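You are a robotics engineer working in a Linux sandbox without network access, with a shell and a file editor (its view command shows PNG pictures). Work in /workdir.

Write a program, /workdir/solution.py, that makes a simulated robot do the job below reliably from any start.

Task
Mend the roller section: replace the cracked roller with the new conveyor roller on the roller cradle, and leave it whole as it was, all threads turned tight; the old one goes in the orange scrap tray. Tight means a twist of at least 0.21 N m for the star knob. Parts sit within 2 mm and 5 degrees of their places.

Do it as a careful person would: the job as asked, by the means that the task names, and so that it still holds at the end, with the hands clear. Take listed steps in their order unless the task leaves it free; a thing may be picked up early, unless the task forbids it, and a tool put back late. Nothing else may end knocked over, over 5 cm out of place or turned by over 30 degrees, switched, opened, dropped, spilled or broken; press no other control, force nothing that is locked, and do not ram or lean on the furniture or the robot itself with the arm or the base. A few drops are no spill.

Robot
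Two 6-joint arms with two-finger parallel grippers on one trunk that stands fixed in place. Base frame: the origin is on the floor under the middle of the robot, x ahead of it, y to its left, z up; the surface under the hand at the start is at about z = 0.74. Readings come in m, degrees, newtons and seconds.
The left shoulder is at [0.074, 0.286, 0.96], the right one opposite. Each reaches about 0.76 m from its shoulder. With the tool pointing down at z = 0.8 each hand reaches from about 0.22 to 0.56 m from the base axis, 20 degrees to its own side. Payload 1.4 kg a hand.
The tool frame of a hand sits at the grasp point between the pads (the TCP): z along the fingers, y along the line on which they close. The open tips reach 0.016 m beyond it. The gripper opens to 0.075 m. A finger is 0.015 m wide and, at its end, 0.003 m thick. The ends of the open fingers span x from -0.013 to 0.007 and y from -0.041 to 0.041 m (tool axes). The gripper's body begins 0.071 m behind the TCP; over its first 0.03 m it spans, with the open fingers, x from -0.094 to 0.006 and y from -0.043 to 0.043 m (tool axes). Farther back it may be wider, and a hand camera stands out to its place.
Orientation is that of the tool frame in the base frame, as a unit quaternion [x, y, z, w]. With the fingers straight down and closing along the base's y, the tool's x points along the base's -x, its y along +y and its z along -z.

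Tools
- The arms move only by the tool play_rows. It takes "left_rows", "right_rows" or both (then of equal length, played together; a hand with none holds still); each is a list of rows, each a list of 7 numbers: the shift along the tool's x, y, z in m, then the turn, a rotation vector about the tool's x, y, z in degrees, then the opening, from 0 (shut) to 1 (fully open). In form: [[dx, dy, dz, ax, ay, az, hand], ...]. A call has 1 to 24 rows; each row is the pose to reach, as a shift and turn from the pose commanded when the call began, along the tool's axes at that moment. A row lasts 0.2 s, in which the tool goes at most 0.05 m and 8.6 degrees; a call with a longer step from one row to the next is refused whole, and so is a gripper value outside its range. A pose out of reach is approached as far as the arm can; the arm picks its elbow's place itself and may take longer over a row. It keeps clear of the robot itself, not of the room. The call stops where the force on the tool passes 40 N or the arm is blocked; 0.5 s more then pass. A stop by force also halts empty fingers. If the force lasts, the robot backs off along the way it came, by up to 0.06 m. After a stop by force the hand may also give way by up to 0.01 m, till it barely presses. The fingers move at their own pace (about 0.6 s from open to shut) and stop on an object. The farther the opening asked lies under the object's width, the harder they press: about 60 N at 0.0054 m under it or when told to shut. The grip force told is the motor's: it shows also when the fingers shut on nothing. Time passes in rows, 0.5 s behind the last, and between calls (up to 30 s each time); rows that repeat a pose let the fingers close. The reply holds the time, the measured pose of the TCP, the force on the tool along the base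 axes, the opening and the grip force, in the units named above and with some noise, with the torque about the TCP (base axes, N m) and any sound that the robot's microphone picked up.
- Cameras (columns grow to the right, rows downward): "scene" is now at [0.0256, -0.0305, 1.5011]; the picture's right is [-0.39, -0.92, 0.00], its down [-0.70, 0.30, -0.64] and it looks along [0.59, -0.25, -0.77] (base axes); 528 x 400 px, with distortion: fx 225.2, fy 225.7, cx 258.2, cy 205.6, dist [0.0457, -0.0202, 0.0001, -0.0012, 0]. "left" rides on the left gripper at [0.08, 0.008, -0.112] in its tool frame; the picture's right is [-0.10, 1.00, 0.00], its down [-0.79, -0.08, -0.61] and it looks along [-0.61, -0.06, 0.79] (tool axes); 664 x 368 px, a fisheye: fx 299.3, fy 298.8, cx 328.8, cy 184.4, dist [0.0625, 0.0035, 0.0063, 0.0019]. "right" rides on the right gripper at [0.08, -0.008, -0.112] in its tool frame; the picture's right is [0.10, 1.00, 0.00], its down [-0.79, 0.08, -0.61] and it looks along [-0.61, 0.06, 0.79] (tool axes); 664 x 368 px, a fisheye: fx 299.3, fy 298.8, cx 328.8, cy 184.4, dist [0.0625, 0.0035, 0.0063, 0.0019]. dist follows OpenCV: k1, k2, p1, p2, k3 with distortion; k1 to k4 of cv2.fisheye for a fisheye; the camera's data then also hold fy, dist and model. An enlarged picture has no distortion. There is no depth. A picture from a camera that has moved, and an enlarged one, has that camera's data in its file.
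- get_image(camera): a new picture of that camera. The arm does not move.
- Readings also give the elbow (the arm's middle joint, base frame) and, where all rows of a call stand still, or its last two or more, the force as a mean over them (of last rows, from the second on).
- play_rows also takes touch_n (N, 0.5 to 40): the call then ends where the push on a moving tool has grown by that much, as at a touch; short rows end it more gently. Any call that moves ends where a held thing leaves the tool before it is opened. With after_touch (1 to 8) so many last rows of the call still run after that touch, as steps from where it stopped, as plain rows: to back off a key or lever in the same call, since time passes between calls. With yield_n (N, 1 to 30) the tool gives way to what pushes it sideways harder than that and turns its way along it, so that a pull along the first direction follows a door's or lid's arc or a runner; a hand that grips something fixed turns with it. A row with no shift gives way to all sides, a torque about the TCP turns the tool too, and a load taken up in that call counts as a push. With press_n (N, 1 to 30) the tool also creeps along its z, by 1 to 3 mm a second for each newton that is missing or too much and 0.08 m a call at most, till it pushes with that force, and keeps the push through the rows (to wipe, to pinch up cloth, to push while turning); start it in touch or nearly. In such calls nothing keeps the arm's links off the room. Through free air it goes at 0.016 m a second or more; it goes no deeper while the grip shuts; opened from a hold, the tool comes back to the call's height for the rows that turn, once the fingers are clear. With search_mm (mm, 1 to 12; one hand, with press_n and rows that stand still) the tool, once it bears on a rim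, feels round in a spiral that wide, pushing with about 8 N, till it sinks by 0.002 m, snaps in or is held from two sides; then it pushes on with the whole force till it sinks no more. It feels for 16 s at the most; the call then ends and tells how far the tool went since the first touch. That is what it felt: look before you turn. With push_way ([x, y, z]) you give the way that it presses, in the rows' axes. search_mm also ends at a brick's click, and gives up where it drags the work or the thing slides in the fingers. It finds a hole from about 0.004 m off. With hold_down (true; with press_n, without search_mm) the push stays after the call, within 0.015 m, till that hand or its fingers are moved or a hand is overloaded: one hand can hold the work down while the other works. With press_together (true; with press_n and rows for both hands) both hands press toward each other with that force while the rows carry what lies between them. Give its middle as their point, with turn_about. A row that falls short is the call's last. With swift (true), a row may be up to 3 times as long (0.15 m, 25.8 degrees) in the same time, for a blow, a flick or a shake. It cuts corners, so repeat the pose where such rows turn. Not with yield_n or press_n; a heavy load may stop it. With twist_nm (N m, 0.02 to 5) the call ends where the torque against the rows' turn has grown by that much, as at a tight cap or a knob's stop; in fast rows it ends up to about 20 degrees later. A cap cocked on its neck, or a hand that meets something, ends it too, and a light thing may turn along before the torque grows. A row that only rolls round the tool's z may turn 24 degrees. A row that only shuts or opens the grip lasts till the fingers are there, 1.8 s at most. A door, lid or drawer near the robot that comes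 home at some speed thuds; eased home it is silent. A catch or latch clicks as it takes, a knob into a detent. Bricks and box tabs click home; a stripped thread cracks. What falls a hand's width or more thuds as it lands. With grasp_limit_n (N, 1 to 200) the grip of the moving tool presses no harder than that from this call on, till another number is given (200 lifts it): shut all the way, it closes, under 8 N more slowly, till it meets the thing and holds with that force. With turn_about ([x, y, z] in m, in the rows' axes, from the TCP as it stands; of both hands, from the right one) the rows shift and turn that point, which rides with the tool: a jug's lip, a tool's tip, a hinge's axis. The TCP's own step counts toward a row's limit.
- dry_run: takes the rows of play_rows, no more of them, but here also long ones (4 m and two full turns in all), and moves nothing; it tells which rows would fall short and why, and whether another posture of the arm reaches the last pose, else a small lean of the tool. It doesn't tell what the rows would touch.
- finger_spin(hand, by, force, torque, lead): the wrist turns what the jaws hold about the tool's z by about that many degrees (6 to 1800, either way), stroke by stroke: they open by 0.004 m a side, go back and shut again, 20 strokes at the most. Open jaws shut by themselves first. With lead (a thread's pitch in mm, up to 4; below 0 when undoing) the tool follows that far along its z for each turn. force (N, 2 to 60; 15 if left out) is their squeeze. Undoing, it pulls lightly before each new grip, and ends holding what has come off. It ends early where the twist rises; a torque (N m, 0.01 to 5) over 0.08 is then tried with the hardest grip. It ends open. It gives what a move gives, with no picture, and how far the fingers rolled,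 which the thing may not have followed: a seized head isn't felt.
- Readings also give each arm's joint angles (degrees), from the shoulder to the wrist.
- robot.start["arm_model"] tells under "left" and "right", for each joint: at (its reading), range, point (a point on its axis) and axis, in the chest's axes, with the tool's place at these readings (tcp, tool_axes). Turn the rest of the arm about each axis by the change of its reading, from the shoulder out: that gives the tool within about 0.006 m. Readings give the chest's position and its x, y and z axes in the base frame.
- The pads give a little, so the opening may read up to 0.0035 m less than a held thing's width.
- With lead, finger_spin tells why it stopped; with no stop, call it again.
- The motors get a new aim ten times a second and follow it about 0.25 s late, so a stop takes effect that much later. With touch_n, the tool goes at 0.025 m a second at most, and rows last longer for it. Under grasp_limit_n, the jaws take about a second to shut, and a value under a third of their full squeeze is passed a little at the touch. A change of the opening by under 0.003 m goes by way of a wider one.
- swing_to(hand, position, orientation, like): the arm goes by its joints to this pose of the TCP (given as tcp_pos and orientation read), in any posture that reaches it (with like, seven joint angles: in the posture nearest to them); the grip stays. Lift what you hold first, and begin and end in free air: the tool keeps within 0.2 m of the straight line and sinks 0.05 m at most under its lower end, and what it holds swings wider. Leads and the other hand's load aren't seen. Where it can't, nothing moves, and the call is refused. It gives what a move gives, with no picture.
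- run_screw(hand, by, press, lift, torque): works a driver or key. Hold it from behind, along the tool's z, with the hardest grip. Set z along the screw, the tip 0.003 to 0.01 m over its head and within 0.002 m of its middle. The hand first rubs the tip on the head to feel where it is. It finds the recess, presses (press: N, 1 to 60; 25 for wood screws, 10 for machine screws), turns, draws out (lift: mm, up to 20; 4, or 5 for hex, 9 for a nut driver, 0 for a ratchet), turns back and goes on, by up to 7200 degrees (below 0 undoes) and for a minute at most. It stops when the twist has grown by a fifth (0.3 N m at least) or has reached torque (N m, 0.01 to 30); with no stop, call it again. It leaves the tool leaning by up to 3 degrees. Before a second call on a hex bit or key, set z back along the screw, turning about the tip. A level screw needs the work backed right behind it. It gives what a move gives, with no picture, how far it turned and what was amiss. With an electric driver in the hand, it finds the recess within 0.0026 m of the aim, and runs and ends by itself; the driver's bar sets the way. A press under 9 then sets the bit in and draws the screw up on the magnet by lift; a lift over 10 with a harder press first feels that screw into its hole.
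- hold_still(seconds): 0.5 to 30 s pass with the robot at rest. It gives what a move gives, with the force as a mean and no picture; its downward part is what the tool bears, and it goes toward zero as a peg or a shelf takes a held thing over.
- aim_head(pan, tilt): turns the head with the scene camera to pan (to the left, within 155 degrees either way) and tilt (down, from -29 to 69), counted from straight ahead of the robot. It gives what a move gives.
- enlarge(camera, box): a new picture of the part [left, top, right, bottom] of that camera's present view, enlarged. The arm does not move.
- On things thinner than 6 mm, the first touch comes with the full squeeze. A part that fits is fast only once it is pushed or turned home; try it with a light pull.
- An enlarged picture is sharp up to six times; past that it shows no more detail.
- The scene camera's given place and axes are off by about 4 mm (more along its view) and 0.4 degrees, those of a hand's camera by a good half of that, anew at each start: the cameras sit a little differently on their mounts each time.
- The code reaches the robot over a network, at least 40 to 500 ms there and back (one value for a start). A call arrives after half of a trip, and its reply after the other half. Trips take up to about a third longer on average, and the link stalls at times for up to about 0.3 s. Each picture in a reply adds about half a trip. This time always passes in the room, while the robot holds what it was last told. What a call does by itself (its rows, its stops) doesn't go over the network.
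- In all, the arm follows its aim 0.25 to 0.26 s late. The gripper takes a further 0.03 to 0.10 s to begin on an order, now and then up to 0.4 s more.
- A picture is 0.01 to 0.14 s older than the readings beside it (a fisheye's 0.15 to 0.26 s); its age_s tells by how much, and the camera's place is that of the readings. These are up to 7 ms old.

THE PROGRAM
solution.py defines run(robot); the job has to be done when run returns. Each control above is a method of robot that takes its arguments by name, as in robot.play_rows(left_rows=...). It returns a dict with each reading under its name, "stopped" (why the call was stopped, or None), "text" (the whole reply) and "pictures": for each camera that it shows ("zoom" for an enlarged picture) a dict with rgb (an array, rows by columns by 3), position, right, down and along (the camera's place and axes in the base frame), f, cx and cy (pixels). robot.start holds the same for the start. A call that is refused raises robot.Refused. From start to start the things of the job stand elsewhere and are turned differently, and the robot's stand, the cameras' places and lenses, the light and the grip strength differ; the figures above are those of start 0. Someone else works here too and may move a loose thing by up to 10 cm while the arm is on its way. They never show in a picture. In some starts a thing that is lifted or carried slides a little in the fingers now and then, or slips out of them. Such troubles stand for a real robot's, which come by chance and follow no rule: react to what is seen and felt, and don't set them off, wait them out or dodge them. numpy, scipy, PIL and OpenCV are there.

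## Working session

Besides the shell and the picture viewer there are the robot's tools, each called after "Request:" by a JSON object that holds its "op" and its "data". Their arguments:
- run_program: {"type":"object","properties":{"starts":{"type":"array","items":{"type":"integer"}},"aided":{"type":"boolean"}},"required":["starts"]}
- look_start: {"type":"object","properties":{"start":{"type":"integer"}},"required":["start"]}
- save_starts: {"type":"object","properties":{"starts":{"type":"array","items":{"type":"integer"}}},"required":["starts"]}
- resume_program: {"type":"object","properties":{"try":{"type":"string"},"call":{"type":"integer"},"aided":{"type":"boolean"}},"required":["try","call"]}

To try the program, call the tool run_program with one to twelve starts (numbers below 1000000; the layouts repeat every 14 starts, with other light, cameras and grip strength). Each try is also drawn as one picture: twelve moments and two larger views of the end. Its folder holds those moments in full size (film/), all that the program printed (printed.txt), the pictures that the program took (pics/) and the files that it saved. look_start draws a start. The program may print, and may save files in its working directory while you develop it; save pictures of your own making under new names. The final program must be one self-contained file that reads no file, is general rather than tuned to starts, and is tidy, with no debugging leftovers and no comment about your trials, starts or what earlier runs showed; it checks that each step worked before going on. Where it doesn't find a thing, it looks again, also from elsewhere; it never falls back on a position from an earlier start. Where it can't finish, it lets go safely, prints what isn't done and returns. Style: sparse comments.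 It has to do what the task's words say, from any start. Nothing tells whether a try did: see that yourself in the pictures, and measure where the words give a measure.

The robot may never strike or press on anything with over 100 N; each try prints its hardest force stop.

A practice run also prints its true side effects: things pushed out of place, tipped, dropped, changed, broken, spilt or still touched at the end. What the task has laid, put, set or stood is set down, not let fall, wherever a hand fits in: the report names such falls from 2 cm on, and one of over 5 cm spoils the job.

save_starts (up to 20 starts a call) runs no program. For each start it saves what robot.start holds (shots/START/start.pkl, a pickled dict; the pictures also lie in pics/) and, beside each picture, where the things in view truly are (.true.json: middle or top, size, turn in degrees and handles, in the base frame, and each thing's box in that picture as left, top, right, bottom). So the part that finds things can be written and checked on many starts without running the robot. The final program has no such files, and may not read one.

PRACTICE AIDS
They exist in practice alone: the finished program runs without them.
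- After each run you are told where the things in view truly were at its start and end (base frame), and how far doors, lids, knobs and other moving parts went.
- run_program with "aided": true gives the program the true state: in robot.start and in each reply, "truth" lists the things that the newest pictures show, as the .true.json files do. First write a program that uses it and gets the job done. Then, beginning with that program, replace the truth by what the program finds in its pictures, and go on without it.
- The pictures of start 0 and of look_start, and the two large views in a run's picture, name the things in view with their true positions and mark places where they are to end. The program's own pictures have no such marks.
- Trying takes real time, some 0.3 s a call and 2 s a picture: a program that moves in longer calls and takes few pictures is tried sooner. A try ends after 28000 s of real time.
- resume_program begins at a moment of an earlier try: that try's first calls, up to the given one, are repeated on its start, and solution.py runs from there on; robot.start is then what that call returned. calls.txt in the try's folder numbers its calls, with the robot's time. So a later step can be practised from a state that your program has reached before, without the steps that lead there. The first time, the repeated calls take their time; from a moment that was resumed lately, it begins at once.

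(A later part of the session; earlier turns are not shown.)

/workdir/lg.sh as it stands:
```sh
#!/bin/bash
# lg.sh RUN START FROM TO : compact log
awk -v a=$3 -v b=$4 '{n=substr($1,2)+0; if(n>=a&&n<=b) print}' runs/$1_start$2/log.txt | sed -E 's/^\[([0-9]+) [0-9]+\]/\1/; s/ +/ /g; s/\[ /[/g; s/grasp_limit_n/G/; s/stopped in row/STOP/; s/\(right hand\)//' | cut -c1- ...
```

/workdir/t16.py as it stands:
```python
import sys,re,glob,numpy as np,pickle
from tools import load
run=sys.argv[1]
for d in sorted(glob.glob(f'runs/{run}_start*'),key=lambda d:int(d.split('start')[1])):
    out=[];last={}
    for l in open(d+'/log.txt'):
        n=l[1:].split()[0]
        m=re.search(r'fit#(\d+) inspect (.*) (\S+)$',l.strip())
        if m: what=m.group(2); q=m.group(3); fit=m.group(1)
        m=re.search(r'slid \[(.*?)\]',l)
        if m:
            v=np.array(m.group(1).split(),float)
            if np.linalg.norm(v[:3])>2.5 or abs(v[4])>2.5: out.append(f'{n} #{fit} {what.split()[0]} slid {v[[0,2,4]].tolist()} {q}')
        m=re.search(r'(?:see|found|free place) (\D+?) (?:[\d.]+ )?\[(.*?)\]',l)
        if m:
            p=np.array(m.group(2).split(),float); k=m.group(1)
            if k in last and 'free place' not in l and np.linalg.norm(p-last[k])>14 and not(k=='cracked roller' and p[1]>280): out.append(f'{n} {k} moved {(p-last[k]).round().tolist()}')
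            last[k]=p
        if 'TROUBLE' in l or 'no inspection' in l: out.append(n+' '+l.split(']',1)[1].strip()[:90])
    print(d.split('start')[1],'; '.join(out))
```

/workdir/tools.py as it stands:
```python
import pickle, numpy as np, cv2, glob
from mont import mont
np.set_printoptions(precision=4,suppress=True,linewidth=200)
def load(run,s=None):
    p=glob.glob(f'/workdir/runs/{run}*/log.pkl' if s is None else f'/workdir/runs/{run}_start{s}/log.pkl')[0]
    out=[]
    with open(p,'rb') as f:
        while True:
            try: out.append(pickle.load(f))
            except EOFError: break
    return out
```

```bash
cd /workdir; cat src/g_job.py
```

```text
# The job

class Job(Handler):
    STROKE = (-90, 120)
    GRIP_Z = KNOB_Z + 0.011
    TWIST = 0.42

    def __init__(self, robot):
        super().__init__(robot)
        self.robot = robot
        roller = (0.06, ROLLER_R, ROLLER_R)
        self.new = Part("new roller", roller, roller_edges(BLUE), BLUE)
        self.old = Part("cracked roller", roller, roller_edges(TAN), TAN)
        self.knob = Part("star knob", (0.016, 0.0155, 0.01), knob_edges, DARK)
        self.rail = Part("guide rail", RAIL_HALF, rail_edges, BRIGHT, 0.005)
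        self.tray = Part("scrap tray", (0.085, 0.055, 0.0175), tray_edges, ORANGE)
        self.old.fitted = self.knob.fitted = self.rail.fitted = True

    def survey(self):
        for hand in self.hands:
            self.park(hand)
        self.bench.find_section()
        self.left.section = self.right.section = self.bench.section
        self.rollers = {i: TAN if i == self.bench.cracked else BLUE for i in range(6)}
        self.take_stock()

    def take_stock(self):
        """Looks from the head where the loose things are."""
        for hand in self.hands:
            self.park(hand)
        self.bench.look(*Bench.HEAD[0])
        self.bench.parts = [part for part in (self.tray, self.new, self.old, self.rail, self.knob) if not part.fitted]
        for part in self.bench.parts:
            self.bench.find(part)
        self.bench.map_clutter()

    def stroke(self, start, end, z, bias, step, **options):
        n = int(np.ceil(abs(end - start) / step))
        poses = [over_stud(z + bias * min(1, i / 3), start + (end - start) * i / n) for i in range(1, n + 1)]
        return self.right.follow(poses + poses[-1:], **options)

    def regrip(self, start, end, z, force, look):
        hand = self.right
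        hand.move(over_stud(z, start))
        hand.open(0.046)
        self.stroke(start, end, z, 0, 22, swift=True)
        self.grip_knob(z, end, force, look)

    def grip_knob(self, z, yaw, force, look):
        if look:
            self.align(self.right, lambda: over_stud(z, yaw), 0.001)
        self.right.settle(over_stud(z, yaw), 0.002)
        self.right.grasp(self.knob, frame((-RAIL_X, 0, z - self.GRIP_Z + KNOB_Z)), force)

    def unscrew(self):
        hand, (low, high), z = self.right, self.STROKE, self.GRIP_Z
        hand.width = 0.046
        self.travel(hand, over_stud(0.07, low))
        hand.move(over_stud(z, low), 0.01)
        self.grip_knob(z, low, 60, True)
        for count in range(1, 25):
            before = hand.pose[2, 3]
            self.stroke(low, high, z, 0.01, 15, swift=True)
            if hand.pose[2, 3] > before + 0.0045:
                hand.shift(Z * 0.008, step=0.004)
                if hand.pose[2, 3] > before + 0.011:
                    self.knob.fitted = False
                    hand.move(over_stud(0.075, high), 0.01)
                    hand.touching = False
                    return hand.inspect(hand.look())
            z = min(z + 0.00058, self.GRIP_Z + 0.006)
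            self.regrip(high, low, z, 25, count % 4 == 0)
        raise Trouble("the star knob does not come off")

    def lift_rail(self):
        hand, pose = self.right, grip_pose(self.rail, rail_seat(-1))
        hand.width = 0.034
        self.travel(hand, backed(pose, 0.04))
        self.align(hand, lambda: backed(pose, 0.025), 0.001)
        hand.move(pose, 0.01)
        hand.settle(pose, 0.001)
        hand.grasp(self.rail, rail_seat(-1), 60)
        self.rail.fitted = self.near_rail = False
        if not hand.creep(pose, Z, lambda: hand.held[2, 3] > 0.05, 0.006):
            self.rail.fitted = self.near_rail = True
            raise Trouble("the guide rail does not come off")
        hand.touching = False
        hand.shift((-0.04, 0, 0.005))
        hand.inspect(hand.look())

    def tilted(self, angle, out, up=0):
        """The tool's pose for a roller with its near end raised, drawn out along its axis."""
        pivot = frame(X * 0.054)
        roller = slot_pose(self.bench.cracked) @ pivot @ turn(Y, angle) @ inv(pivot) @ frame(-X * out)
        return frame(Z * up) @ roller @ inv(self.right.seat)

    def draw_out(self):
        hand, slot = self.right, slot_pose(self.bench.cracked)
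        pose = grip_pose(self.old, slot, 0, PITCH, 0, -0.005)
        hand.width = 0.04
        self.travel(hand, frame(Z * 0.06) @ pose)
        self.align(hand, lambda: frame(Z * 0.028) @ pose, 0.001)
        hand.move(pose, 0.01)
        hand.settle(pose, 0.001)
        hand.grasp(self.old, slot, 30)
        self.old.fitted = False
        self.rollers.pop(self.bench.cracked, None)
        way = [(3, 0), (6, 0.001), (9, 0.002), (12, 0.003), (12, 0.008), (12, 0.014), (12, 0.02),
               (12, 0.02, 0.01), (12, 0.02, 0.025), (12, 0.02, 0.04), (12, 0.02, 0.055)]
        hand.follow([self.tilted(*step) for step in way for _ in range(2)])
        hand.touching = False
        hand.inspect(hand.look())

    def take_off(self, part, loosen, wish, yaws, taker=None):
        self.use(self.right)
        if part.fitted:
            loosen()
        else:
            self.fetch(self.right, part)
        self.set_aside(self.right, wish, yaws, taker)

    def take_knob_off(self):
        self.take_off(self.knob, self.unscrew, (-0.22, 0.03), (0, 45, -45))

    def take_rail_off(self):
        self.take_off(self.rail, self.lift_rail, (-0.135, 0), (90, 75, 105))

    def take_old_out(self):
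        self.take_off(self.old, self.draw_out, self.HAND_OVER, (0, 30, 60, 90), self.left)

    def scrap_old(self):
        hand = self.left
        self.fetch(hand, self.old)
        for _ in range(4):
            yaw = (heading(self.tray.pose) + 90) % 180 - 90
            middle = apply(self.tray.pose, (0, 0, ROLLER_R - 0.0135))
            self.travel(hand, lying(*middle + (0, 0, 0.07), yaw) @ frame(-X * 0.075) @ down(0, 15))
            if self.see(hand, self.tray, 0.14) < 0.02:
                break
        else:
            raise Trouble("the scrap tray does not stand still")
        hand.inspect(hand.look())
        pose = hand.holding(apply(self.tray.pose, (0, 0, ROLLER_R - 0.0135)), (heading(self.tray.pose) + 90) % 180 - 90)
        self.travel(hand, frame(Z * 0.05) @ pose)
        if self.see(hand, self.tray, 0.14) > 0.025:
            raise Trouble("the scrap tray was moved")
        self.lay(hand, pose)
        self.bench.parts.remove(self.old)
        self.old.fitted = True
        self.take_stock()
        if not self.bench.filled(self.tray):
            self.old.fitted = False
            raise Trouble("the cracked roller is not in the scrap tray")

    def fits_in(self):
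        """Whether the fingers keep clear of the section with the roller held as it is."""
        boxes = [((RAIL_X, 0, -0.015), (0.009, 0.15, 0.035)), ((-RAIL_X, 0, -0.025), (0.009, 0.15, 0.025)),
                 SECTION_BOXES[2], ((-RAIL_X, 0, 0.016), (0.004, 0.004, 0.016))]
        poses = [self.tilted(*step) for step in ((0, 0), (13, 0), (13, 0.02))]
        return inv(self.right.seat)[2, 3] < 0.011 and all(
            self.right.slack(pose) > 8 and box_distance(apply(pose, hand_points(0.04)), boxes) > 0.006 for pose in poses)

    def feel_in(self, start, way, across, arrived):
        """Edges the held part in from start(); where it stalls, tries again a little to the side."""
        hand = self.right
        for i in range(20):
            if i % 4 == 0:
                self.align(hand, start, 0.001)
            pose = frame(np.sqrt(i) * (np.cos(2.4 * i) * across[0] + np.sin(2.4 * i) * across[1])) @ start()
            hand.settle(pose, 0.001)
            went = hand.creep(pose, way, arrived)
            dev_log("  hop", i, went, apply(hand.held, X * 0.06 * (hand.part is self.new)) * 1000)  #dev
            if went:
                return
            hand.move(pose, 0.005)
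            hand.touching = False
        raise Trouble(f"the {hand.part.name} does not go into its place")

    def leave(self, pose):
        """Lets go of a part in its place, and checks that it stays there."""
        hand = self.right
        part = hand.part
        hand.open(part.width + 0.014)
        if not self.sits(hand, part, pose):
            raise Lost(part, "does not sit in its place")
        part.fitted = True

    def put_new_in(self):
        hand = self.right
        self.fetch(hand, self.new)
        if not self.fits_in():
            self.set_aside(hand, (-0.15, -0.18), (0, -30, 30))
            self.pick(hand, self.new)
        self.travel(hand, self.tilted(13, 0.017, 0.06))
        self.align(hand, lambda: self.tilted(13, 0.017, 0.03), 0.0015)
        hand.move(self.tilted(13, 0.016), 0.01)
        self.feel_in(lambda: self.tilted(13, 0.016, -0.0007), unit(X - 0.1 * Z), (Y * 0.0004, Z * 0.0008),
                     lambda: apply(hand.held, X * 0.06)[0] > 0.055)
        hand.follow([self.tilted(angle, -0.003) for angle in (12, 11, 10, 9, 8, 6, 4, 2)]
                    + [self.tilted(0, -0.001)] + [self.tilted(0, 0, -0.004)] * 2)
        dev_log("  down", dev_pose(hand.held))  #dev
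        if hand.held[2, 3] > AXLE_Z + 0.0045 or abs(hand.held[0, 3]) > 0.005:
            hand.follow([self.tilted(*step) for step in ((4, 0), (8, 0), (12, 0), (13, 0.01), (13, 0.02), (13, 0.02))])
            raise Trouble("the new roller does not go down into its slots")
        self.leave(slot_pose(self.bench.cracked))
        self.rollers[self.bench.cracked] = BLUE

    def put_rail_on(self):
        hand = self.right
        self.fetch(hand, self.rail)

        def at(z, yaw=0):
            return lying(-RAIL_X, 0, z, 90 + yaw) @ inv(hand.seat)

        self.travel(hand, at(0.06))
        self.feel_in(lambda: at(0.049), -Z, (X * 0.0005, Y * 0.0005), lambda: hand.held[2, 3] < 0.037)
        for yaw in (0, 0.5, -0.5, 1, -1, 1.6, -1.6):
            hand.move(at(0.028, yaw), 0.005)
            if hand.creep(at(0.028, yaw), -Z, lambda: hand.held[2, 3] < 0.013, 0.004):
                break
            dev_log("  pins", dev_pose(hand.held))  #dev
        else:
            raise Trouble("the guide rail does not go onto its pins")
        hand.shift(-Z * 0.004)
        dev_log("  pressed", dev_pose(hand.held))  #dev
        hand.move(at(RAIL_HALF[2] - 0.002))
        self.leave(rail_seat(-1))
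        self.near_rail = True

    def start_knob(self):
        hand, (low, high) = self.right, self.STROKE
        self.fetch(hand, self.knob)

        def at(z, yaw=high):
            return hand.holding((-RAIL_X, 0, z), yaw)

        self.travel(hand, at(0.07))
        self.feel_in(lambda: at(0.049), -Z, (X * 0.0005, Y * 0.0005), lambda: hand.held[2, 3] < 0.0388)
        hand.shut(10)
        hand.follow([at(0.032, yaw) for yaw in np.linspace(high, low, 28)[1:]])
        dev_log("  started", dev_pose(hand.held))  #dev
        self.knob.fitted = True

    def put_knob_on(self):
        hand, (low, high), z = self.right, self.STROKE, self.GRIP_Z + 0.005
        if self.knob.fitted:
            hand.width = 0.046
            self.travel(hand, over_stud(0.075, low))
        else:
            self.start_knob()
        for count in range(20):
            self.regrip(low, high, z, 10, count % 4 == 0)
            if self.stroke(high, low, z, -0.005 if count < 3 else -0.002, 8.3, twist_nm=0.12):
                dev_log("  strokes", count)  #dev
                hand.open(0.046)
                if not self.sits(hand, self.knob, frame((-RAIL_X, 0, KNOB_Z))):
                    break
                return
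            z = max(z - 0.00058, self.GRIP_Z)
        raise Trouble("the star knob does not run down its thread")

    def tighten(self, side):
        """Turns a seated knob on in small steps till the twist is well over what is asked."""
        hand, lean = self.right, 30 * (side > 0)

        def at(yaw, up=0):
            return lying(side * RAIL_X, 0, self.GRIP_Z + up, yaw) @ frame(-X * 0.012 * np.sin(lean * DEG)) @ down(0, lean)

        hand.width = 0.046
        self.travel(hand, at(20, 0.035))
        self.align(hand, lambda: at(45, 0.025), 0.001)
        for _ in range(4):
            hand.move(at(45), 0.01)
            hand.settle(at(45))
            hand.grasp(self.knob, frame((side * RAIL_X, 0, KNOB_Z)), 60)
            twists = [0, 0]
            for yaw in range(42, -19, -3):
                hand.follow([at(yaw)] * 2)
                twists.append(hand.moment[2])
                if tight := np.mean(twists[-3:]) > self.TWIST:
                    break
            dev_log("  twists", np.array(twists[2:]) * 100)  #dev
            hand.move(at(yaw + 3))
            hand.open(0.046)
            if tight:
                return hand.shift(Z * 0.04)
        raise Trouble("a star knob does not get tight")

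    def let_go(self):
        """Frees the hands after a mishap: what they hold is set down on the bench."""
        for hand in self.hands:
            if hand.parked or not self.bench.fields:
                continue
            if not hand.part or hand.part.fitted:
                hand.open(min(OPEN, hand.opening + 0.015))
            hand.move(frame(Z * 0.04) @ hand.pose, 0.01)
            hand.touching = False
            if hand.part:
                hand.inspect(hand.look())
                self.set_aside(hand, (-0.17, 0.1 * hand.sign), (0, 90, 45, -45))
            self.park(hand)

    def attempt(self, step):
        for tries in range(4):
            try:
                if tries:
                    self.let_go()
                    if step != self.survey:
                        self.take_stock()
                return step()
            except (Trouble, self.robot.Refused) as trouble:
                dev_log("TROUBLE", trouble)  #dev
                if tries == 3:
                    raise

    def run(self):
        steps = [("find the section, the new roller and the tray", self.survey),
                 ("take the star knob off", self.take_knob_off),
                 ("take the guide rail off", self.take_rail_off),
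                 ("take the cracked roller out", self.take_old_out),
                 ("lay it in the scrap tray", self.scrap_old),
                 ("put the new roller in", self.put_new_in),
                 ("put the guide rail on", self.put_rail_on),
                 ("screw the star knob on", self.put_knob_on),
                 ("tighten it", lambda: self.tighten(-1)),
                 ("tighten the far star knob", lambda: self.tighten(1))]
        for i, (_, step) in enumerate(steps):
            try:
                self.attempt(step)
            except (Trouble, self.robot.Refused) as trouble:
                print(f"Stopped because {trouble}. Not done:", "; ".join(name for name, _ in steps[i:]))
                break
        for _ in range(2):
            try:
                return self.let_go()
            except (Trouble, self.robot.Refused) as trouble:
                print("The hands are not clear:", trouble)


def run(robot):
    robot = Logged(robot)  #dev
    Job(robot).run()
```

```bash
cd /workdir; for s in 28 31 32 39 41; do echo "== $s"; grep -n "TROUBLE" runs/021_start$s/log.txt | head -3 | cut -c1-150; done; n=$(grep -m1 TROUBLE runs/021_start28/log.txt | sed -E 's/^\[([0-9]+).*/\1/'); ./lg.sh 021 28 $((n-14)) $((n+2)) 190
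```

```text
== 28
221:[164 264] TROUBLE the scrap tray is not where it was
230:[169 294] TROUBLE something is in the way of the cracked roller
239:[174 324] TROUBLE something is in the way of the cracked roller
== 31
251:[190 338] TROUBLE the scrap tray is not where it was
260:[195 371] TROUBLE something is in the way of the cracked roller
317:[226 446] TROUBLE the scrap tray is not where it was
== 32
235:[171 313] TROUBLE the scrap tray is not where it was
293:[203 370] TROUBLE the scrap tray is not where it was
302:[208 404] TROUBLE something is in the way of the cracked roller
== 39
233:[175 273] TROUBLE the scrap tray is not where it was
242:[180 304] TROUBLE something is in the way of the cracked roller
303:[213 371] TROUBLE the scrap tray is not where it was
== 41
364:[255 365] TROUBLE the guide rail slipped out of the fingers
563:[403 523] TROUBLE the star knob is out of reach of the right arm
577:[412 539] TROUBLE the star knob is out of reach of the right arm
150 l [-81.8 139.4 90.3] y9.6 p19.9 r-0.0 lag [-1.6 -0.4 0.6 -0.0 0.0 -0.3] F [-0.5 1.1 0.6] Mz -0.01 w 30.3/0 
151 fit#27 sight 0.65/318
151 news [1.4 -4.5 3.1 0.5 1.5 0.3] chi2 66
152 l [-81.1 139.8 90.6] y9.9 p19.9 r-0.1 lag [-0.6 0.1 0.7 -0.1 0.0 -0.0] F [-0.3 -0.5 -0.2] Mz -0.05 w 55.1/0 
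152 grip plan left cracked roller 0.00 [0, 25, 0, -0.005] gap 21.76 slack 60.64
152 travel left [-188.0 200.7 72.3] y0.2 p24.2 r0.0 merit mm -0.00
153 l [-189.9 201.4 66.5] y0.7 p24.0 r-0.1 lag [-1.9 0.9 -5.8 -0.1 0.2 0.4] F [1.1 0.2 0.0] Mz -0.01 w 55.1/0 
154 fit#28 sight 0.77/211
154 news [1.0 -0.7 8.4 0.5 0.5 0.7] chi2 21
154 fit#29 find cracked roller 0.91/89
154 see cracked roller [-136.1 203.5 -32.0] y-0.6 p-1.2 r-0.0
154 grip plan left cracked roller 0.00 [0, 25, 0, -0.005] gap 19.12 slack 61.95
154 travel left [-161.1 203.8 20.6] y-0.6 p23.8 r0.0 merit mm -0.00
155 l [-162.3 202.6 20.8] y-0.6 p24.2 r0.0 lag [-1.2 -0.2 0.8 0.1 -0.4 0.1] F [-0.7 0.0 -0.1] Mz 0.02 w 55.1/0 
156 fit#30 sight 0.81/149
156 news [-2.6 -1.0 -0.2 0.1 0.2 -0.1] chi2 3
156 fit#31 find cracked roller 0.89/87
156 see cracked roller [-134.2 203.9 -32.9] y-0.8 p-1.9 r-0.0
157 l [-150.8 204.1 -3.3] y-0.7 p23.1 r0.1 lag [-2.0 0.0 -0.1 0.1 0.0 0.1] F [-0.1 0.6 -0.1] Mz 0.00 w 39.3/0 
158 l [-149.2 204.4 -3.4] y-0.8 p23.1 r0.1 lag [-0.4 0.3 -0.4 0.1 0.0 0.0] F [-0.9 -0.2 0.3] Mz 0.01 w 39.3/0 
159 l [-139.6 204.0 -26.3] y-0.7 p23.1 r0.1 lag [-0.7 0.1 -0.2 0.1 0.0 0.1] F [-0.3 1.0 1.5] Mz 0.00 w 39.3/0 
160 l [-138.1 202.9 -26.4] y-0.7 p23.2 r-0.2 lag [0.9 -1.1 -0.2 -0.1 0.0 -0.1] F [1.3 -1.5 -0.7] Mz 0.02 w 24.0/29 G=30 
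161 l [-139.1 206.0 -6.1] y-1.0 p22.6 r0.5 lag [-0.1 1.9 -4.8 0.5 0.6 -0.0] F [1.0 -0.8 -1.7] Mz -0.04 w 24.0/30 
162 fit#32 inspect cracked roller 0.80/44
162 slid [-0.9 -0.2 1.0 -0.0 -0.3 -0.1]
162 travel left [-84.0 306.4 48.5] y0.1 p15.0 r0.0 merit mm -0.00
163 l [-81.7 310.0 49.9] y0.3 p15.1 r0.1 lag [2.3 3.4 1.5 0.1 -0.1 0.2] F [1.1 0.7 -0.7] Mz 0.03 w 24.0/29 
164 fit#33 sight 0.78/280
164 news [4.3 -6.1 -2.3 0.4 0.7 -0.2] chi2 34
164 fit#34 find scrap tray 0.52/49
164 fit#35 find scrap tray 0.19/23
164 TROUBLE the scrap tray is not where it was
165 l [-80.0 306.8 83.9] y-0.1 p14.2 r0.8 lag [-1.5 2.0 -4.5 0.5 0.6 0.0] F [-0.8 0.0 -1.1] Mz 0.03 w 24.0/30 
166 fit#36 inspect cracked roller 0.63/24
166 slid [-13.1 -0.0 -7.3 0.0 18.4 0.1]
166 free place cracked roller 7.49 [-150.0 230.0 -37.5] y-45.0 p0.0 r0.0
166 travel left [-157.7 237.8 -16.9] y-45.0 p43.3 r0.0 merit mm -0.00
```

```bash
cd /workdir; cat show.py; python3 show.py 021 s28 34 36 32 c=2 w=660
```

```text
"""show.py RUN START [fit numbers...] -> pics/a.png ; options: c=cols w=width z=x0,y0,x1,y1 ; pN = plain picture of call N"""
import sys
from tools import *
a=sys.argv[1:]; opt=dict(x.split('=') for x in a if '=' in x); a=[x for x in a if '=' not in x]
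ims=[];lab=[];cache={}
run=a[0]; cur=None
for t in a[1:]:
    if t[0]=='s':
        cur=int(t[1:]); L=load(run,cur); pics={p['number']:p['rgb'] for k,kw,o in L if k not in('note','start') for p in o['pictures'].values()}
        fits={o[0]:o for k,kw,o in L if k=='note' and kw=='fit'}; continue
    k=2
    if t[0]=='p': im=cv2.resize(pics[int(t[1:])][:,:,::-1],None,fx=k,fy=k,interpolation=cv2.INTER_CUBIC); l='s%d %s'%(cur,t)
    else:
        n,what,num,u,ok,M,pose,mask=fits[int(t)]; im=pics[num][:,:,::-1]
        m=np.unpackbits(mask)[:im.shape[0]*im.shape[1]].reshape(im.shape[:2])
        im=cv2.resize((im*(.8+.2*m[...,None])).astype(np.uint8),None,fx=k,fy=k,interpolation=cv2.INTER_CUBIC)
        for p,g in zip(u,ok): cv2.circle(im,tuple(int(x) for x in np.rint((p+.5)*k-.5)),2,(0,255,0) if g else (0,0,255),-1)
        l='s%d #%d %s'%(cur,n,what)
    if 'z' in opt: x0,y0,x1,y1=[int(x)*k for x in opt['z'].split(',')]; im=im[y0:y1,x0:x1]
    ims.append(im); lab.append(l)
w=int(opt.get('w',600)); mont(ims,int(opt.get('c',3)),'/workdir/pics/a.png',(w,int(w*ims[0].shape[0]/ims[0].shape[1])),lab)
```

View /workdir/pics/a.png

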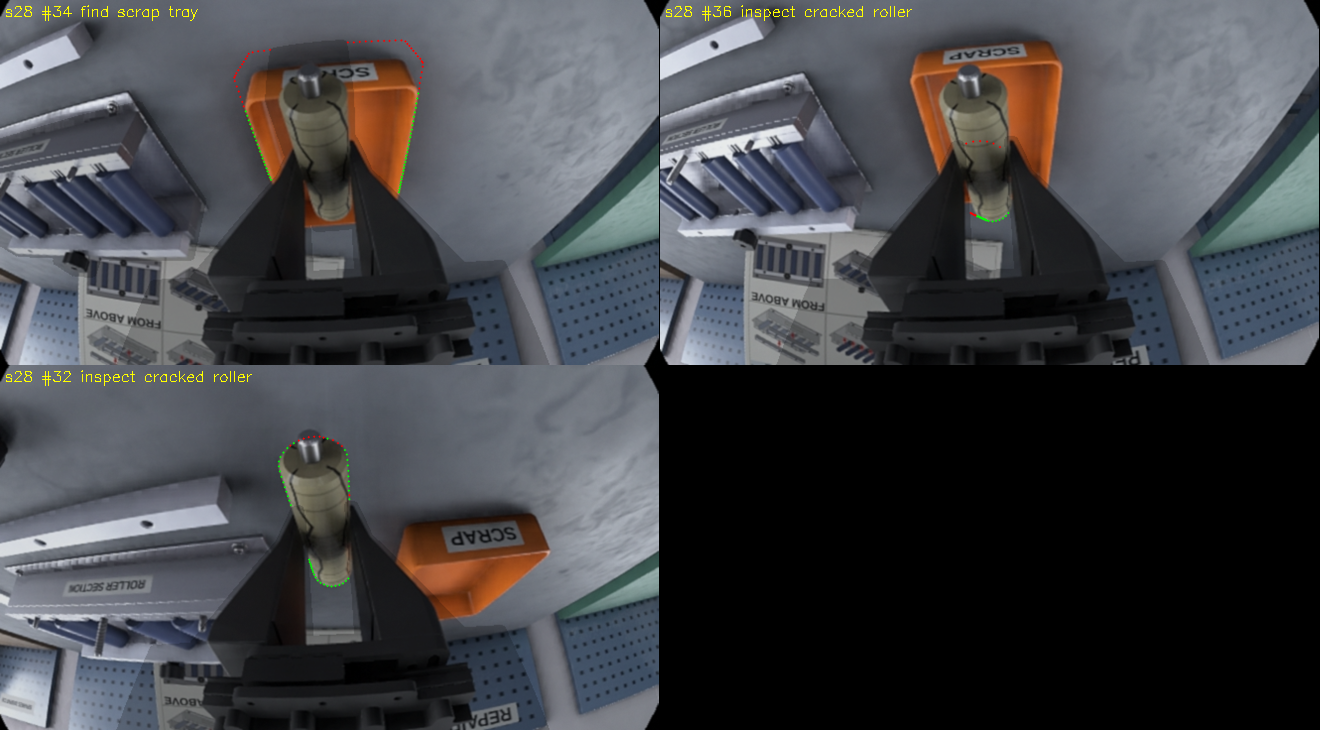

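```bash
cd /workdir; ./lg.sh 021 41 246 275 170 | grep -v news; echo ...; ./lg.sh 021 41 394 404 170 | grep -v news
```

```text
246 fit#61 sight 0.74/327
246 fit#62 find guide rail 0.96/118
246 see guide rail [-146.0 -22.3 -35.6] y89.8 p-0.5 r0.0
246 grip plan right guide rail 0.00 [0, 0, 0, 0] gap 19.83 slack 40.98
246 travel right [-146.0 -21.7 25.3] y89.8 p-0.5 r0.0 merit mm -0.00
247 r [-146.3 -19.4 27.6] y89.8 p-0.2 r-0.5 lag [0.3 2.6 2.0 0.4 -0.7 -0.0] F [-0.2 -1.0 1.2] Mz -0.03 w 48.0/0 
248 fit#63 sight 0.61/230
248 fit#64 find guide rail 1.00/125
248 see guide rail [-147.0 -19.9 -40.8] y89.6 p0.4 r0.0
249 r [-146.9 -19.6 -3.0] y89.7 p0.7 r-0.5 lag [0.5 0.8 1.6 0.3 -0.6 0.1] F [-0.2 -0.8 0.7] Mz -0.01 w 32.1/0 
250 r [-146.6 -19.2 -3.8] y89.7 p0.7 r-0.5 lag [0.3 1.0 0.9 0.2 -0.5 0.1] F [-0.2 -1.1 -0.2] Mz 0.00 w 32.1/0 
251 r [-146.6 -19.4 -29.0] y89.5 p0.4 r-0.2 lag [0.5 0.7 0.8 0.0 -0.2 -0.1] F [-1.2 0.1 0.1] Mz -0.04 w 32.1/0 
252 r [-147.0 -19.4 -30.1] y89.9 p0.6 r-0.0 lag [-0.0 0.6 -0.5 0.2 -0.0 0.3] F [0.8 0.2 0.7] Mz -0.01 w 17.2/32 G=30 
253 r [-149.6 -22.2 -10.7] y89.7 p0.2 r0.7 lag [-2.6 -2.1 -5.9 -0.2 0.7 0.1] F [0.9 0.3 -2.9] Mz -0.05 w 17.2/32 
254 fit#65 inspect guide rail 1.00/36
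254 slid [0.0 -0.1 0.3 -0.0 0.9 0.0]
254 travel right [-60.1 0.5 70.8] y90.0 p0.5 r-0.0 merit mm -9.30
255 r [-72.7 -2.0 69.8] y90.3 p0.4 r0.2 lag [-12.8 -1.9 -1.0 -0.2 0.2 0.2] F [0.3 0.0 0.6] Mz -0.02 w 0.3/11 STOP 8 : the held thing left the tool; the commanded pose is 
255 TROUBLE the guide rail slipped out of the fingers
256 r [-73.9 -2.6 69.6] y90.3 p0.3 r0.5 lag [-1.2 -0.6 -0.1 -0.1 0.2 0.0] F [-0.1 0.2 0.0] Mz 0.02 w 15.2/0 
257 r [-73.6 -2.9 107.8] y90.3 p0.2 r0.6 lag [0.3 -0.3 -1.8 -0.1 0.1 0.0] F [1.2 1.4 -0.1] Mz 0.03 w 15.2/0 
257 travel right [-212.3 -241.2 162.8] y-19.7 p0.0 r0.0 merit mm -0.00
258 r [-211.8 -241.5 164.1] y-19.6 p-0.0 r-0.1 lag [0.7 0.4 1.3 -0.1 0.1 0.1] F [0.2 0.1 0.3] Mz 0.02 w 15.2/0 
259 r [-391.9 -491.6 183.9] y-74.9 p0.5 r0.1 lag [-1.0 0.7 1.0 -0.5 -0.2 -0.2] F [-0.3 0.4 -1.2] Mz -0.01 w 15.2/0 
262 fit#66 find scrap tray 0.84/132
262 found scrap tray [-6.7 306.3 -23.8] y0.4 p-1.6 r0.0
263 fit#67 find guide rail 1.00/194
263 found guide rail [-146.6 -21.4 -40.2] y90.6 p-0.4 r0.0
264 fit#68 find star knob 0.59/32
264 found star knob [284.9 155.0 -43.3] y1.2 p0.0 r0.0
264 grip plan right guide rail 0.90 [0, 0, 0, 0] gap 9.30 slack 42.12
265 r [-391.9 -491.3 183.3] y-75.0 p0.2 r0.1 lag [-0.8 0.8 0.3 -0.0 -0.1 -0.3] F [-0.6 0.1 -0.1] Mz 0.02 w 48.0/0 
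265 grip plan right guide rail 0.90 [0, 0, 0, 0] gap 9.30 slack 42.12
265 travel right [-146.6 -20.5 80.8] y90.6 p-0.4 r0.0 merit mm -0.00
266 r [-147.0 -19.9 84.0] y90.6 p-0.1 r-0.2 lag [-0.4 0.6 3.1 0.3 -0.2 0.0] F [-0.5 0.3 -0.2] Mz 0.04 w 48.0/0 
267 fit#69 sight 0.75/332
267 fit#70 find guide rail 0.99/120
267 see guide rail [-146.1 -23.4 -38.8] y91.0 p-0.1 r0.0
267 grip plan right guide rail 0.10 [0, 0, 0, 0] gap 13.12 slack 41.92
267 travel right [-146.1 -23.4 22.2] y91.0 p-0.1 r0.0 merit mm -0.00
268 r [-146.5 -21.8 25.5] y90.6 p-0.0 r-0.2 lag [0.2 2.0 3.0 0.1 -0.4 -0.3] F [-0.3 0.9 0.4] Mz -0.02 w 48.0/0 
269 fit#71 sight 0.58/209
269 fit#72 find guide rail 0.99/123
269 see guide rail [-147.8 -23.1 -39.8] y90.7 p0.3 r0.0
270 r [-149.0 -21.8 -1.8] y91.0 p0.4 r-0.1 lag [-0.8 1.6 2.2 0.2 -0.2 0.2] F [-1.7 -1.2 -0.3] Mz 0.04 w 32.2/0 
271 r [-147.8 -23.2 -2.6] y90.8 p0.3 r-0.2 lag [0.0 0.2 1.2 0.0 -0.2 0.1] F [0.3 -0.1 -0.1] Mz -0.02 w 32.2/0 
272 r [-147.3 -22.5 -27.7] y90.9 p0.3 r-0.1 lag [0.7 0.8 1.3 0.0 -0.2 0.2] F [0.0 0.6 -0.2] Mz 0.02 w 32.2/0 
273 r [-148.2 -21.8 -27.8] y90.8 p0.4 r-0.0 lag [-0.4 1.3 0.9 0.1 -0.0 0.0] F [-0.5 -1.2 1.6] Mz 0.03 w 17.3/30 G=30 
274 r [-149.6 -23.7 -9.4] y90.7 p0.1 r0.7 lag [-1.9 -0.5 -5.4 -0.2 0.6 -0.0] F [0.2 0.7 -1.2] Mz 0.00 w 17.3/31 
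275 fit#73 inspect guide rail 1.00/37
275 slid [0.0 -0.2 0.4 -0.0 0.5 -0.0]
275 travel right [-60.1 1.2 72.1] y90.0 p0.3 r-0.0 merit mm -9.39
...
394 r [-61.1 0.6 34.9] y89.9 p0.3 r0.3 lag [-1.0 -0.6 6.2 -0.1 0.3 -0.1] F [-0.8 -1.2 -0.3] Mz -0.03 w 17.3/30 
395 r [-61.3 0.9 28.4] y89.9 p0.2 r0.1 lag [-1.2 -0.4 3.7 -0.3 0.1 -0.1] F [1.9 0.8 -0.6] Mz 0.01 w 17.3/31 
396 r [-61.4 0.6 26.6] y89.9 p0.2 r0.3 lag [-1.3 -0.6 6.0 -0.3 0.3 -0.1] F [-0.9 -1.5 -0.7] Mz 0.00 w 17.3/31 
397 r [-61.2 0.5 22.9] y89.9 p0.1 r0.5 lag [-1.1 -0.8 6.4 -0.4 0.6 -0.1] F [-1.0 -0.4 0.1] Mz 0.06 w 17.3/31 
398 r [-61.4 0.3 22.1] y89.9 p0.3 r0.3 lag [-1.8 -1.1 9.7 -0.1 0.3 -0.1] F [0.2 1.1 0.6] Mz 0.00 w 17.3/30 
398 pressed [-61.3 -0.9 9.4] y89.9 p-0.1 r0.3
399 r [-61.4 0.2 22.4] y89.9 p0.3 r0.3 lag [-1.2 -1.0 1.8 -0.1 0.3 -0.1] F [0.5 0.0 -1.5] Mz 0.01 w 17.3/31 
400 r [-56.8 2.9 24.6] y89.9 p0.8 r-0.5 lag [3.3 1.6 3.7 0.4 -0.5 -0.1] F [0.5 -0.2 0.4] Mz -0.04 w 32.2/0 
401 r [-55.9 2.7 73.3] y89.9 p1.0 r-0.8 lag [3.7 1.5 2.4 0.6 -0.7 -0.1] F [-0.6 0.5 -0.3] Mz -0.02 w 32.2/0 
402 fit#86 sight 0.68/262
402 fit#87 sits guide rail 0.98/122
402 off [-0.6 -1.1 -1.6 -0.0 -0.5 0.0]
402 grip plan right star knob inf
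402 grip plan left star knob inf
403 r [-54.8 3.1 71.0] y90.1 p1.5 r-0.8 lag [3.0 1.4 1.9 0.7 -0.7 -0.1] F [0.4 0.1 0.0] Mz -0.01 w 61.5/0 
403 grip plan right star knob inf
403 TROUBLE the star knob is out of reach of the right arm
404 r [-54.8 3.4 71.2] y90.4 p1.5 r-0.8 lag [2.5 1.4 1.7 0.7 -0.5 0.3] F [0.2 0.2 -0.2] Mz 0.02 w 75.2/0 
```

```bash
cd /workdir; python3 show.py 021 s41 p261 68 c=2 w=660; cat runs/021_start41/printed.txt | tail -5; ls runs/021_start41
```

```text
Stopped because the star knob is out of reach of the right arm. Not done: screw the star knob on; tighten it; tighten the far star knob
calls.txt
film
film.png
log.pkl
log.txt
pics
printed.txt
solution.py
```

View /workdir/pics/a.png

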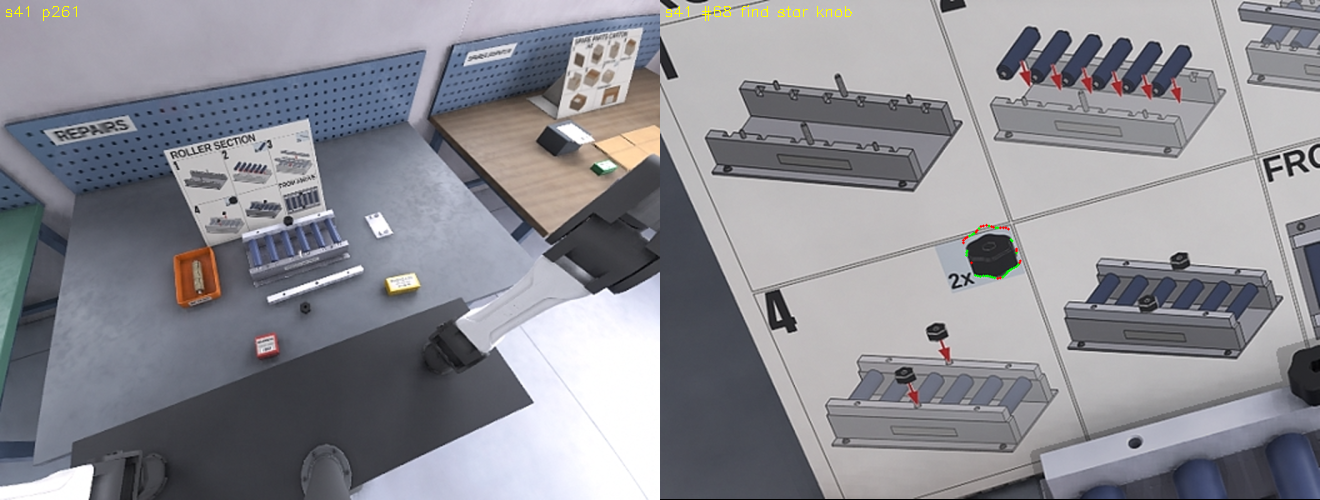

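```bash
cd /workdir; python3 t16.py 021 | cut -c1-260; for s in 29 30 33 34 35 36 40 41; do echo "== $s: $(grep -E 'hop [0-9]+ True|pins|strokes' runs/021_start$s/log.txt | sed -E 's/^\[([0-9]+) [0-9]+\] +/\1 /; s/ +/ /g' | cut -c1-42 | tr '\n' '|')"; done
```

```text
28 91 #12 star slid [1.4, -5.2, -18.6] 0.57/17; 164 TROUBLE the scrap tray is not where it was; 166 #36 cracked slid [-13.1, -7.3, 18.4] 0.63/24; 169 TROUBLE something is in the way of the cracked roller; 171 #37 cracked slid [0.6, 7.9, 0.2] 0.61/23; 174 TROUB
29 89 #12 star slid [-2.6, 1.4, -6.4] 0.62/25; 166 TROUBLE the scrap tray is not where it was; 168 #37 cracked slid [-10.2, -8.7, 17.7] 0.65/26; 171 TROUBLE something is in the way of the cracked roller; 173 #38 cracked slid [12.5, 6.4, -1.3] 0.52/26; 206 scra
30 144 #24 guide slid [-0.0, 2.7, -0.5] 1.00/41; 190 no inspection after pick; 205 new roller moved [-7.0, 9.0, 12.0]; 213 new roller moved [-23.0, -56.0, 3.0]; 222 #60 new slid [0.6, -0.4, 3.0] 0.73/37; 275 #73 guide slid [0.0, 3.7, -1.1] 1.00/41
31 105 #15 star slid [0.4, -1.1, -19.5] 0.54/15; 111 star knob moved [-9.0, -5.0, 10.0]; 190 TROUBLE the scrap tray is not where it was; 192 #40 cracked slid [-14.0, -8.5, 21.1] 0.57/24; 195 TROUBLE something is in the way of the cracked roller; 197 #41 cracke
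32 158 cracked roller moved [-34.0, 53.0, -1.0]; 160 cracked roller moved [-14.0, 22.0, -2.0]; 169 #36 cracked slid [3.2, -1.1, -2.6] 0.91/53; 171 TROUBLE the scrap tray is not where it was; 203 TROUBLE the scrap tray is not where it was; 205 #57 cracked slid 
33 182 #33 cracked slid [1.5, -3.6, 0.1] 0.80/48; 206 new roller moved [-52.0, 17.0, 1.0]; 208 new roller moved [-26.0, 11.0, 2.0]; 236 #60 new slid [2.8, -1.8, 1.7] 0.75/43
34 93 #12 star slid [-4.7, 3.2, -6.6] 0.53/21; 172 cracked roller moved [-33.0, 43.0, -1.0]; 174 cracked roller moved [-27.0, 20.0, -3.0]; 183 no inspection after pick; 198 scrap tray moved [-7.0, -5.0, 12.0]
35 236 #58 guide slid [-0.0, 4.2, -0.6] 1.00/41; 435 TROUBLE the guide rail does not go into its place; 501 star knob moved [-52.0, -27.0, -3.0]; 503 star knob moved [-38.0, -16.0, 5.0]
36 174 TROUBLE the left hand missed the cracked roller; 242 #68 new slid [-12.5, -9.3, 19.6] 0.85/40; 246 #70 new slid [13.8, 5.4, -0.8] 0.67/29
39 100 #16 star slid [-2.0, 1.7, -0.7] 0.60/24; 175 TROUBLE the scrap tray is not where it was; 177 #40 cracked slid [-10.6, -7.9, 17.8] 0.51/20; 180 TROUBLE something is in the way of the cracked roller; 182 #41 cracked slid [16.6, -2.0, 7.6] 0.69/37; 211 #57
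40 91 #12 star slid [-1.9, 0.6, 5.2] 0.54/21; 183 scrap tray moved [-7.0, -4.0, 14.0]; 206 #53 new slid [-1.7, -2.4, -4.1] 0.70/40
41 198 new roller moved [6.0, -1.0, -14.0]; 214 #53 new slid [-0.2, -1.0, -4.0] 0.75/45; 255 TROUBLE the guide rail slipped out of the fingers; 264 star knob moved [494.0, 121.0, -8.0]; 403 TROUBLE the star knob is out of reach of the right arm; 412 TROUBLE th
== 29: 284 hop 1 True [ 57.0 -26.8 -5.9]|310 hop 0 True [-60.5 -0.7 36.0]|390 hop 4 True [-61.6 0.2 38.2]|460 strokes 9|
== 30: 259 hop 1 True [ 57.3 -26.7 -6.3]|292 hop 0 True [-60.5 -0.3 35.8]|342 hop 0 True [-60.1 -0.1 36.2]|414 strokes 9|
== 33: 258 hop 1 True [ 55.6 -26.3 -5.0]|296 hop 0 True [-60.6 0.1 32.9]|332 hop 0 True [-60.2 -0.1 36.4]|401 strokes 9|
== 34: 232 hop 0 True [ 56.4 -25.9 -5.9]|259 hop 0 True [-60.8 -0.5 36.8]|455 hop 14 True [-61.9 2.1 37.9]|523 strokes 9|
== 35: 220 hop 0 True [ 55.0 -25.9 -5.1]|485 hop 1 True [-61.6 -0.2 33.8]|576 hop 4 True [-62.0 0.3 36.2]|647 strokes 9|
== 36: 264 hop 0 True [ 56.5 -25.8 -4.6]|305 hop 1 True [-61.0 -0.1 36.7]|489 hop 14 True [-60.9 1.8 38.7]|568 strokes 9|
== 40: 215 hop 0 True [ 55.1 -25.3 -5.7]|250 hop 0 True [-61.0 -0.8 36.4]|383 hop 9 True [-62.4 1.6 38.2]|456 strokes 9|
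== 41: 239 hop 1 True [ 58.9 -26.0 -5.3]|390 hop 9 True [-61.6 -0.3 34.7]|
```

```bash
cd /workdir; ./lg.sh 021 35 232 262 150 | grep -v news | cut -c1-130; grep "hop" runs/021_start35/log.txt | sed -E 's/^\[([0-9]+) [0-9]+\] +/\1 /; s/ +/ /g' | tr '\n' '|' | cut -c1-1400
```

```text
232 r [-140.7 -11.7 -24.1] y91.0 p0.0 r-0.1 lag [1.3 0.5 0.9 0.2 -0.1 0.2] F [0.1 0.2 -0.1] Mz -0.02 w 32.1/0 
233 r [-141.7 -12.0 -24.5] y91.0 p-0.2 r-0.2 lag [0.3 0.4 0.3 -0.0 -0.2 0.2] F [0.5 -0.3 -0.7] Mz -0.01 w 32.1/0 
234 r [-142.4 -12.9 -25.8] y90.9 p-0.3 r0.0 lag [-0.5 -0.5 -1.1 -0.1 0.1 0.0] F [0.1 0.1 -0.1] Mz 0.00 w 17.4/27 G=30 
235 r [-144.2 -14.3 -6.3] y91.1 p-0.7 r0.6 lag [-2.3 -1.9 -6.6 -0.5 0.6 0.2] F [-0.1 -0.4 -1.8] Mz 0.04 w 17.4/28 
236 fit#58 inspect guide rail 1.00/41
236 slid [-0.0 -0.1 4.2 -0.2 -0.6 0.1]
236 travel right [-60.2 -0.4 74.2] y90.1 p-0.7 r-0.2 merit mm -9.95
237 r [-62.1 -1.8 70.6] y90.2 p-0.5 r0.0 lag [-2.8 0.2 -3.4 0.2 0.2 -0.0] F [-1.5 -0.1 -0.6] Mz -0.03 w 17.4/28 
238 r [-60.1 -0.3 63.2] y90.2 p-0.5 r0.0 lag [0.1 0.1 0.0 0.2 0.2 0.1] F [0.4 0.6 -0.1] Mz 0.03 w 17.4/27 
239 fit#59 inspect guide rail 0.95/39
239 slid [-0.0 0.0 0.5 -0.0 -0.1 0.0]
239 fit#60 sight 0.71/264
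240 r [-61.2 -0.7 62.4] y90.1 p-1.0 r-0.1 lag [-1.1 -0.4 -1.0 -0.3 0.2 -0.1] F [-0.8 0.3 -0.9] Mz 0.01 w 17.4/28 
241 r [-60.8 -0.9 62.2] y90.1 p-1.0 r-0.1 lag [-0.6 -0.4 -1.2 -0.3 0.2 -0.1] F [-0.9 -0.4 -0.6] Mz 0.02 w 17.4/28 
242 r [-60.6 -1.3 59.4] y90.1 p-0.8 r-0.1 lag [-0.5 -0.9 -3.9 -0.1 0.2 -0.1] F [0.9 0.3 -1.2] Mz 0.00 w 17.4/28 
243 r [-60.2 -0.9 60.9] y90.1 p-0.8 r-0.1 lag [-0.0 -0.5 -2.5 -0.1 0.1 -0.1] F [-0.6 0.0 -2.1] Mz -0.04 w 17.4/27 
244 r [-60.4 -0.7 61.0] y90.1 p-0.8 r-0.1 lag [-0.3 -0.2 -2.4 -0.1 0.1 -0.0] F [0.6 -0.4 -1.3] Mz -0.01 w 17.4/28 
245 r [-59.5 -0.3 62.6] y90.1 p-0.8 r-0.1 lag [0.6 0.1 -0.7 -0.1 0.1 -0.0] F [-0.2 -0.1 -1.1] Mz 0.02 w 17.4/28 
246 r [-59.2 -0.0 62.2] y90.1 p-0.8 r-0.2 lag [0.9 0.4 1.3 -0.1 -0.0 -0.0] F [0.8 0.3 -0.3] Mz -0.02 w 17.4/28 
247 r [-60.0 -0.7 58.9] y90.1 p-0.8 r-0.3 lag [0.0 -0.3 0.6 -0.1 -0.0 -0.0] F [1.2 0.9 0.8] Mz 0.00 w 17.4/28 
248 r [-60.0 -0.6 58.7] y90.1 p-0.8 r-0.3 lag [0.1 -0.1 2.9 -0.0 -0.0 -0.0] F [0.0 0.0 0.9] Mz -0.03 w 17.4/27 
249 r [-60.0 -0.4 58.6] y90.1 p-0.8 r-0.3 lag [0.1 0.0 5.2 -0.0 -0.0 -0.0] F [0.6 0.8 1.2] Mz 0.00 w 17.4/28 
249 hop 0 False [-59.8 0.0 44.2]
250 r [-61.1 -1.3 61.4] y90.2 p-0.9 r0.1 lag [-0.9 -0.8 -1.9 -0.2 0.3 0.0] F [-0.2 -0.2 -1.0] Mz -0.03 w 17.4/28 
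251 r [-60.9 -1.4 61.8] y90.2 p-0.9 r0.1 lag [-0.4 -1.3 -1.6 -0.2 0.3 0.0] F [-2.4 -0.8 -1.2] Mz 0.02 w 17.4/27 
252 r [-59.2 0.6 65.3] y90.3 p-0.7 r-0.2 lag [1.2 0.7 2.0 0.1 0.0 0.2] F [-1.1 0.7 -1.0] Mz 0.02 w 17.4/28 
253 r [-59.5 0.7 64.2] y90.3 p-0.7 r-0.2 lag [1.0 0.8 0.9 0.1 0.0 0.2] F [-0.1 0.8 -1.2] Mz 0.03 w 17.4/28 
254 r [-61.2 -0.3 61.0] y90.3 p-0.8 r-0.1 lag [-0.7 -0.2 0.2 -0.0 0.1 0.2] F [-0.1 0.2 -1.7] Mz -0.01 w 17.4/28 
255 r [-59.8 0.6 58.9] y89.9 p-0.7 r-0.3 lag [0.7 0.7 0.6 0.1 -0.1 -0.3] F [0.9 0.5 -0.8] Mz 0.02 w 17.4/27 
256 r [-59.7 0.2 58.3] y89.9 p-0.5 r-0.5 lag [0.8 0.3 2.5 0.2 -0.3 -0.3] F [0.5 0.0 1.2] Mz 0.02 w 17.4/28 
257 r [-59.7 0.1 58.3] y90.2 p-0.5 r-0.5 lag [0.8 0.2 5.0 0.2 -0.3 0.1] F [1.0 1.3 1.3] Mz -0.02 w 17.4/28 
257 hop 1 False [-59.4 0.6 43.9]
258 r [-61.1 -0.9 62.7] y90.3 p-0.9 r-0.1 lag [-0.6 -0.8 -0.7 -0.2 0.1 0.1] F [0.1 0.3 -2.2] Mz 0.03 w 17.4/27 
259 r [-60.8 -1.4 62.8] y90.3 p-0.9 r-0.1 lag [-0.7 -0.2 -0.6 -0.2 0.1 0.1] F [0.6 0.7 -0.6] Mz -0.03 w 17.4/27 
260 r [-60.7 -1.2 61.0] y90.3 p-0.7 r-0.1 lag [-0.6 -0.0 0.2 0.0 0.1 0.1] F [0.9 0.7 -1.1] Mz 0.00 w 17.4/28 
261 r [-59.7 -0.8 60.7] y90.3 p-0.6 r-0.3 lag [0.4 0.3 2.4 0.1 -0.1 0.1] F [0.1 0.8 -0.8] Mz -0.02 w 17.4/27 
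262 r [-59.5 -0.9 58.9] y90.3 p-0.6 r-0.4 lag [0.6 0.2 3.1 0.2 -0.2 0.1] F [0.5 -0.1 -0.1] Mz 0.00 w 17.4/27 
220 hop 0 True [ 55.0 -25.9 -5.1]|249 hop 0 False [-59.8 0.0 44.2]|257 hop 1 False [-59.4 0.6 43.9]|264 hop 2 False [-59.4 -0.1 43.4]|273 hop 3 False [-59.0 0.7 43.4]|283 hop 4 False [-60.2 0.0 44.1]|292 hop 5 False [-58.7 -0.6 43.3]|299 hop 6 False [-60.0 1.0 43.6]|307 hop 7 False [-59.6 -1.2 43.2]|325 hop 8 False [-58.2 0.8 43.5]|334 hop 9 False [-61.1 1.1 43.3]|343 hop 10 False [-58.4 -1.1 43.5]|352 hop 11 False [-59.5 1.5 43.1]|366 hop 12 False [-60.8 -0.7 43.5]|375 hop 13 False [-57.7 0.1 43.1]|385 hop 14 False [-60.1 2.6 42.8]|394 hop 15 False [-59.6 -1.6 42.7]|408 hop 16 False [-58.7 0.5 43.8]|418 hop 17 False [-61.2 0.3 43.3]|426 hop 18 False [-58.0 -1.3 45.6]|434 hop 19 False [-59.7 2.0 45.7]|474 hop 0 False [-58.9 0.4 43.7]|485 hop 1 True [-61.6 -0.2 33.8]|535 hop 0 False [-59.8 0.5 42.6]|543 hop 1 False [-59.4 1.3 43.2]|553 hop 2 False [-59.1 0.2 42.7]|563 hop 3 False [-59.2 1.0 42.4]|576 hop 4 True [-62.0 0.3 36.2]|
```

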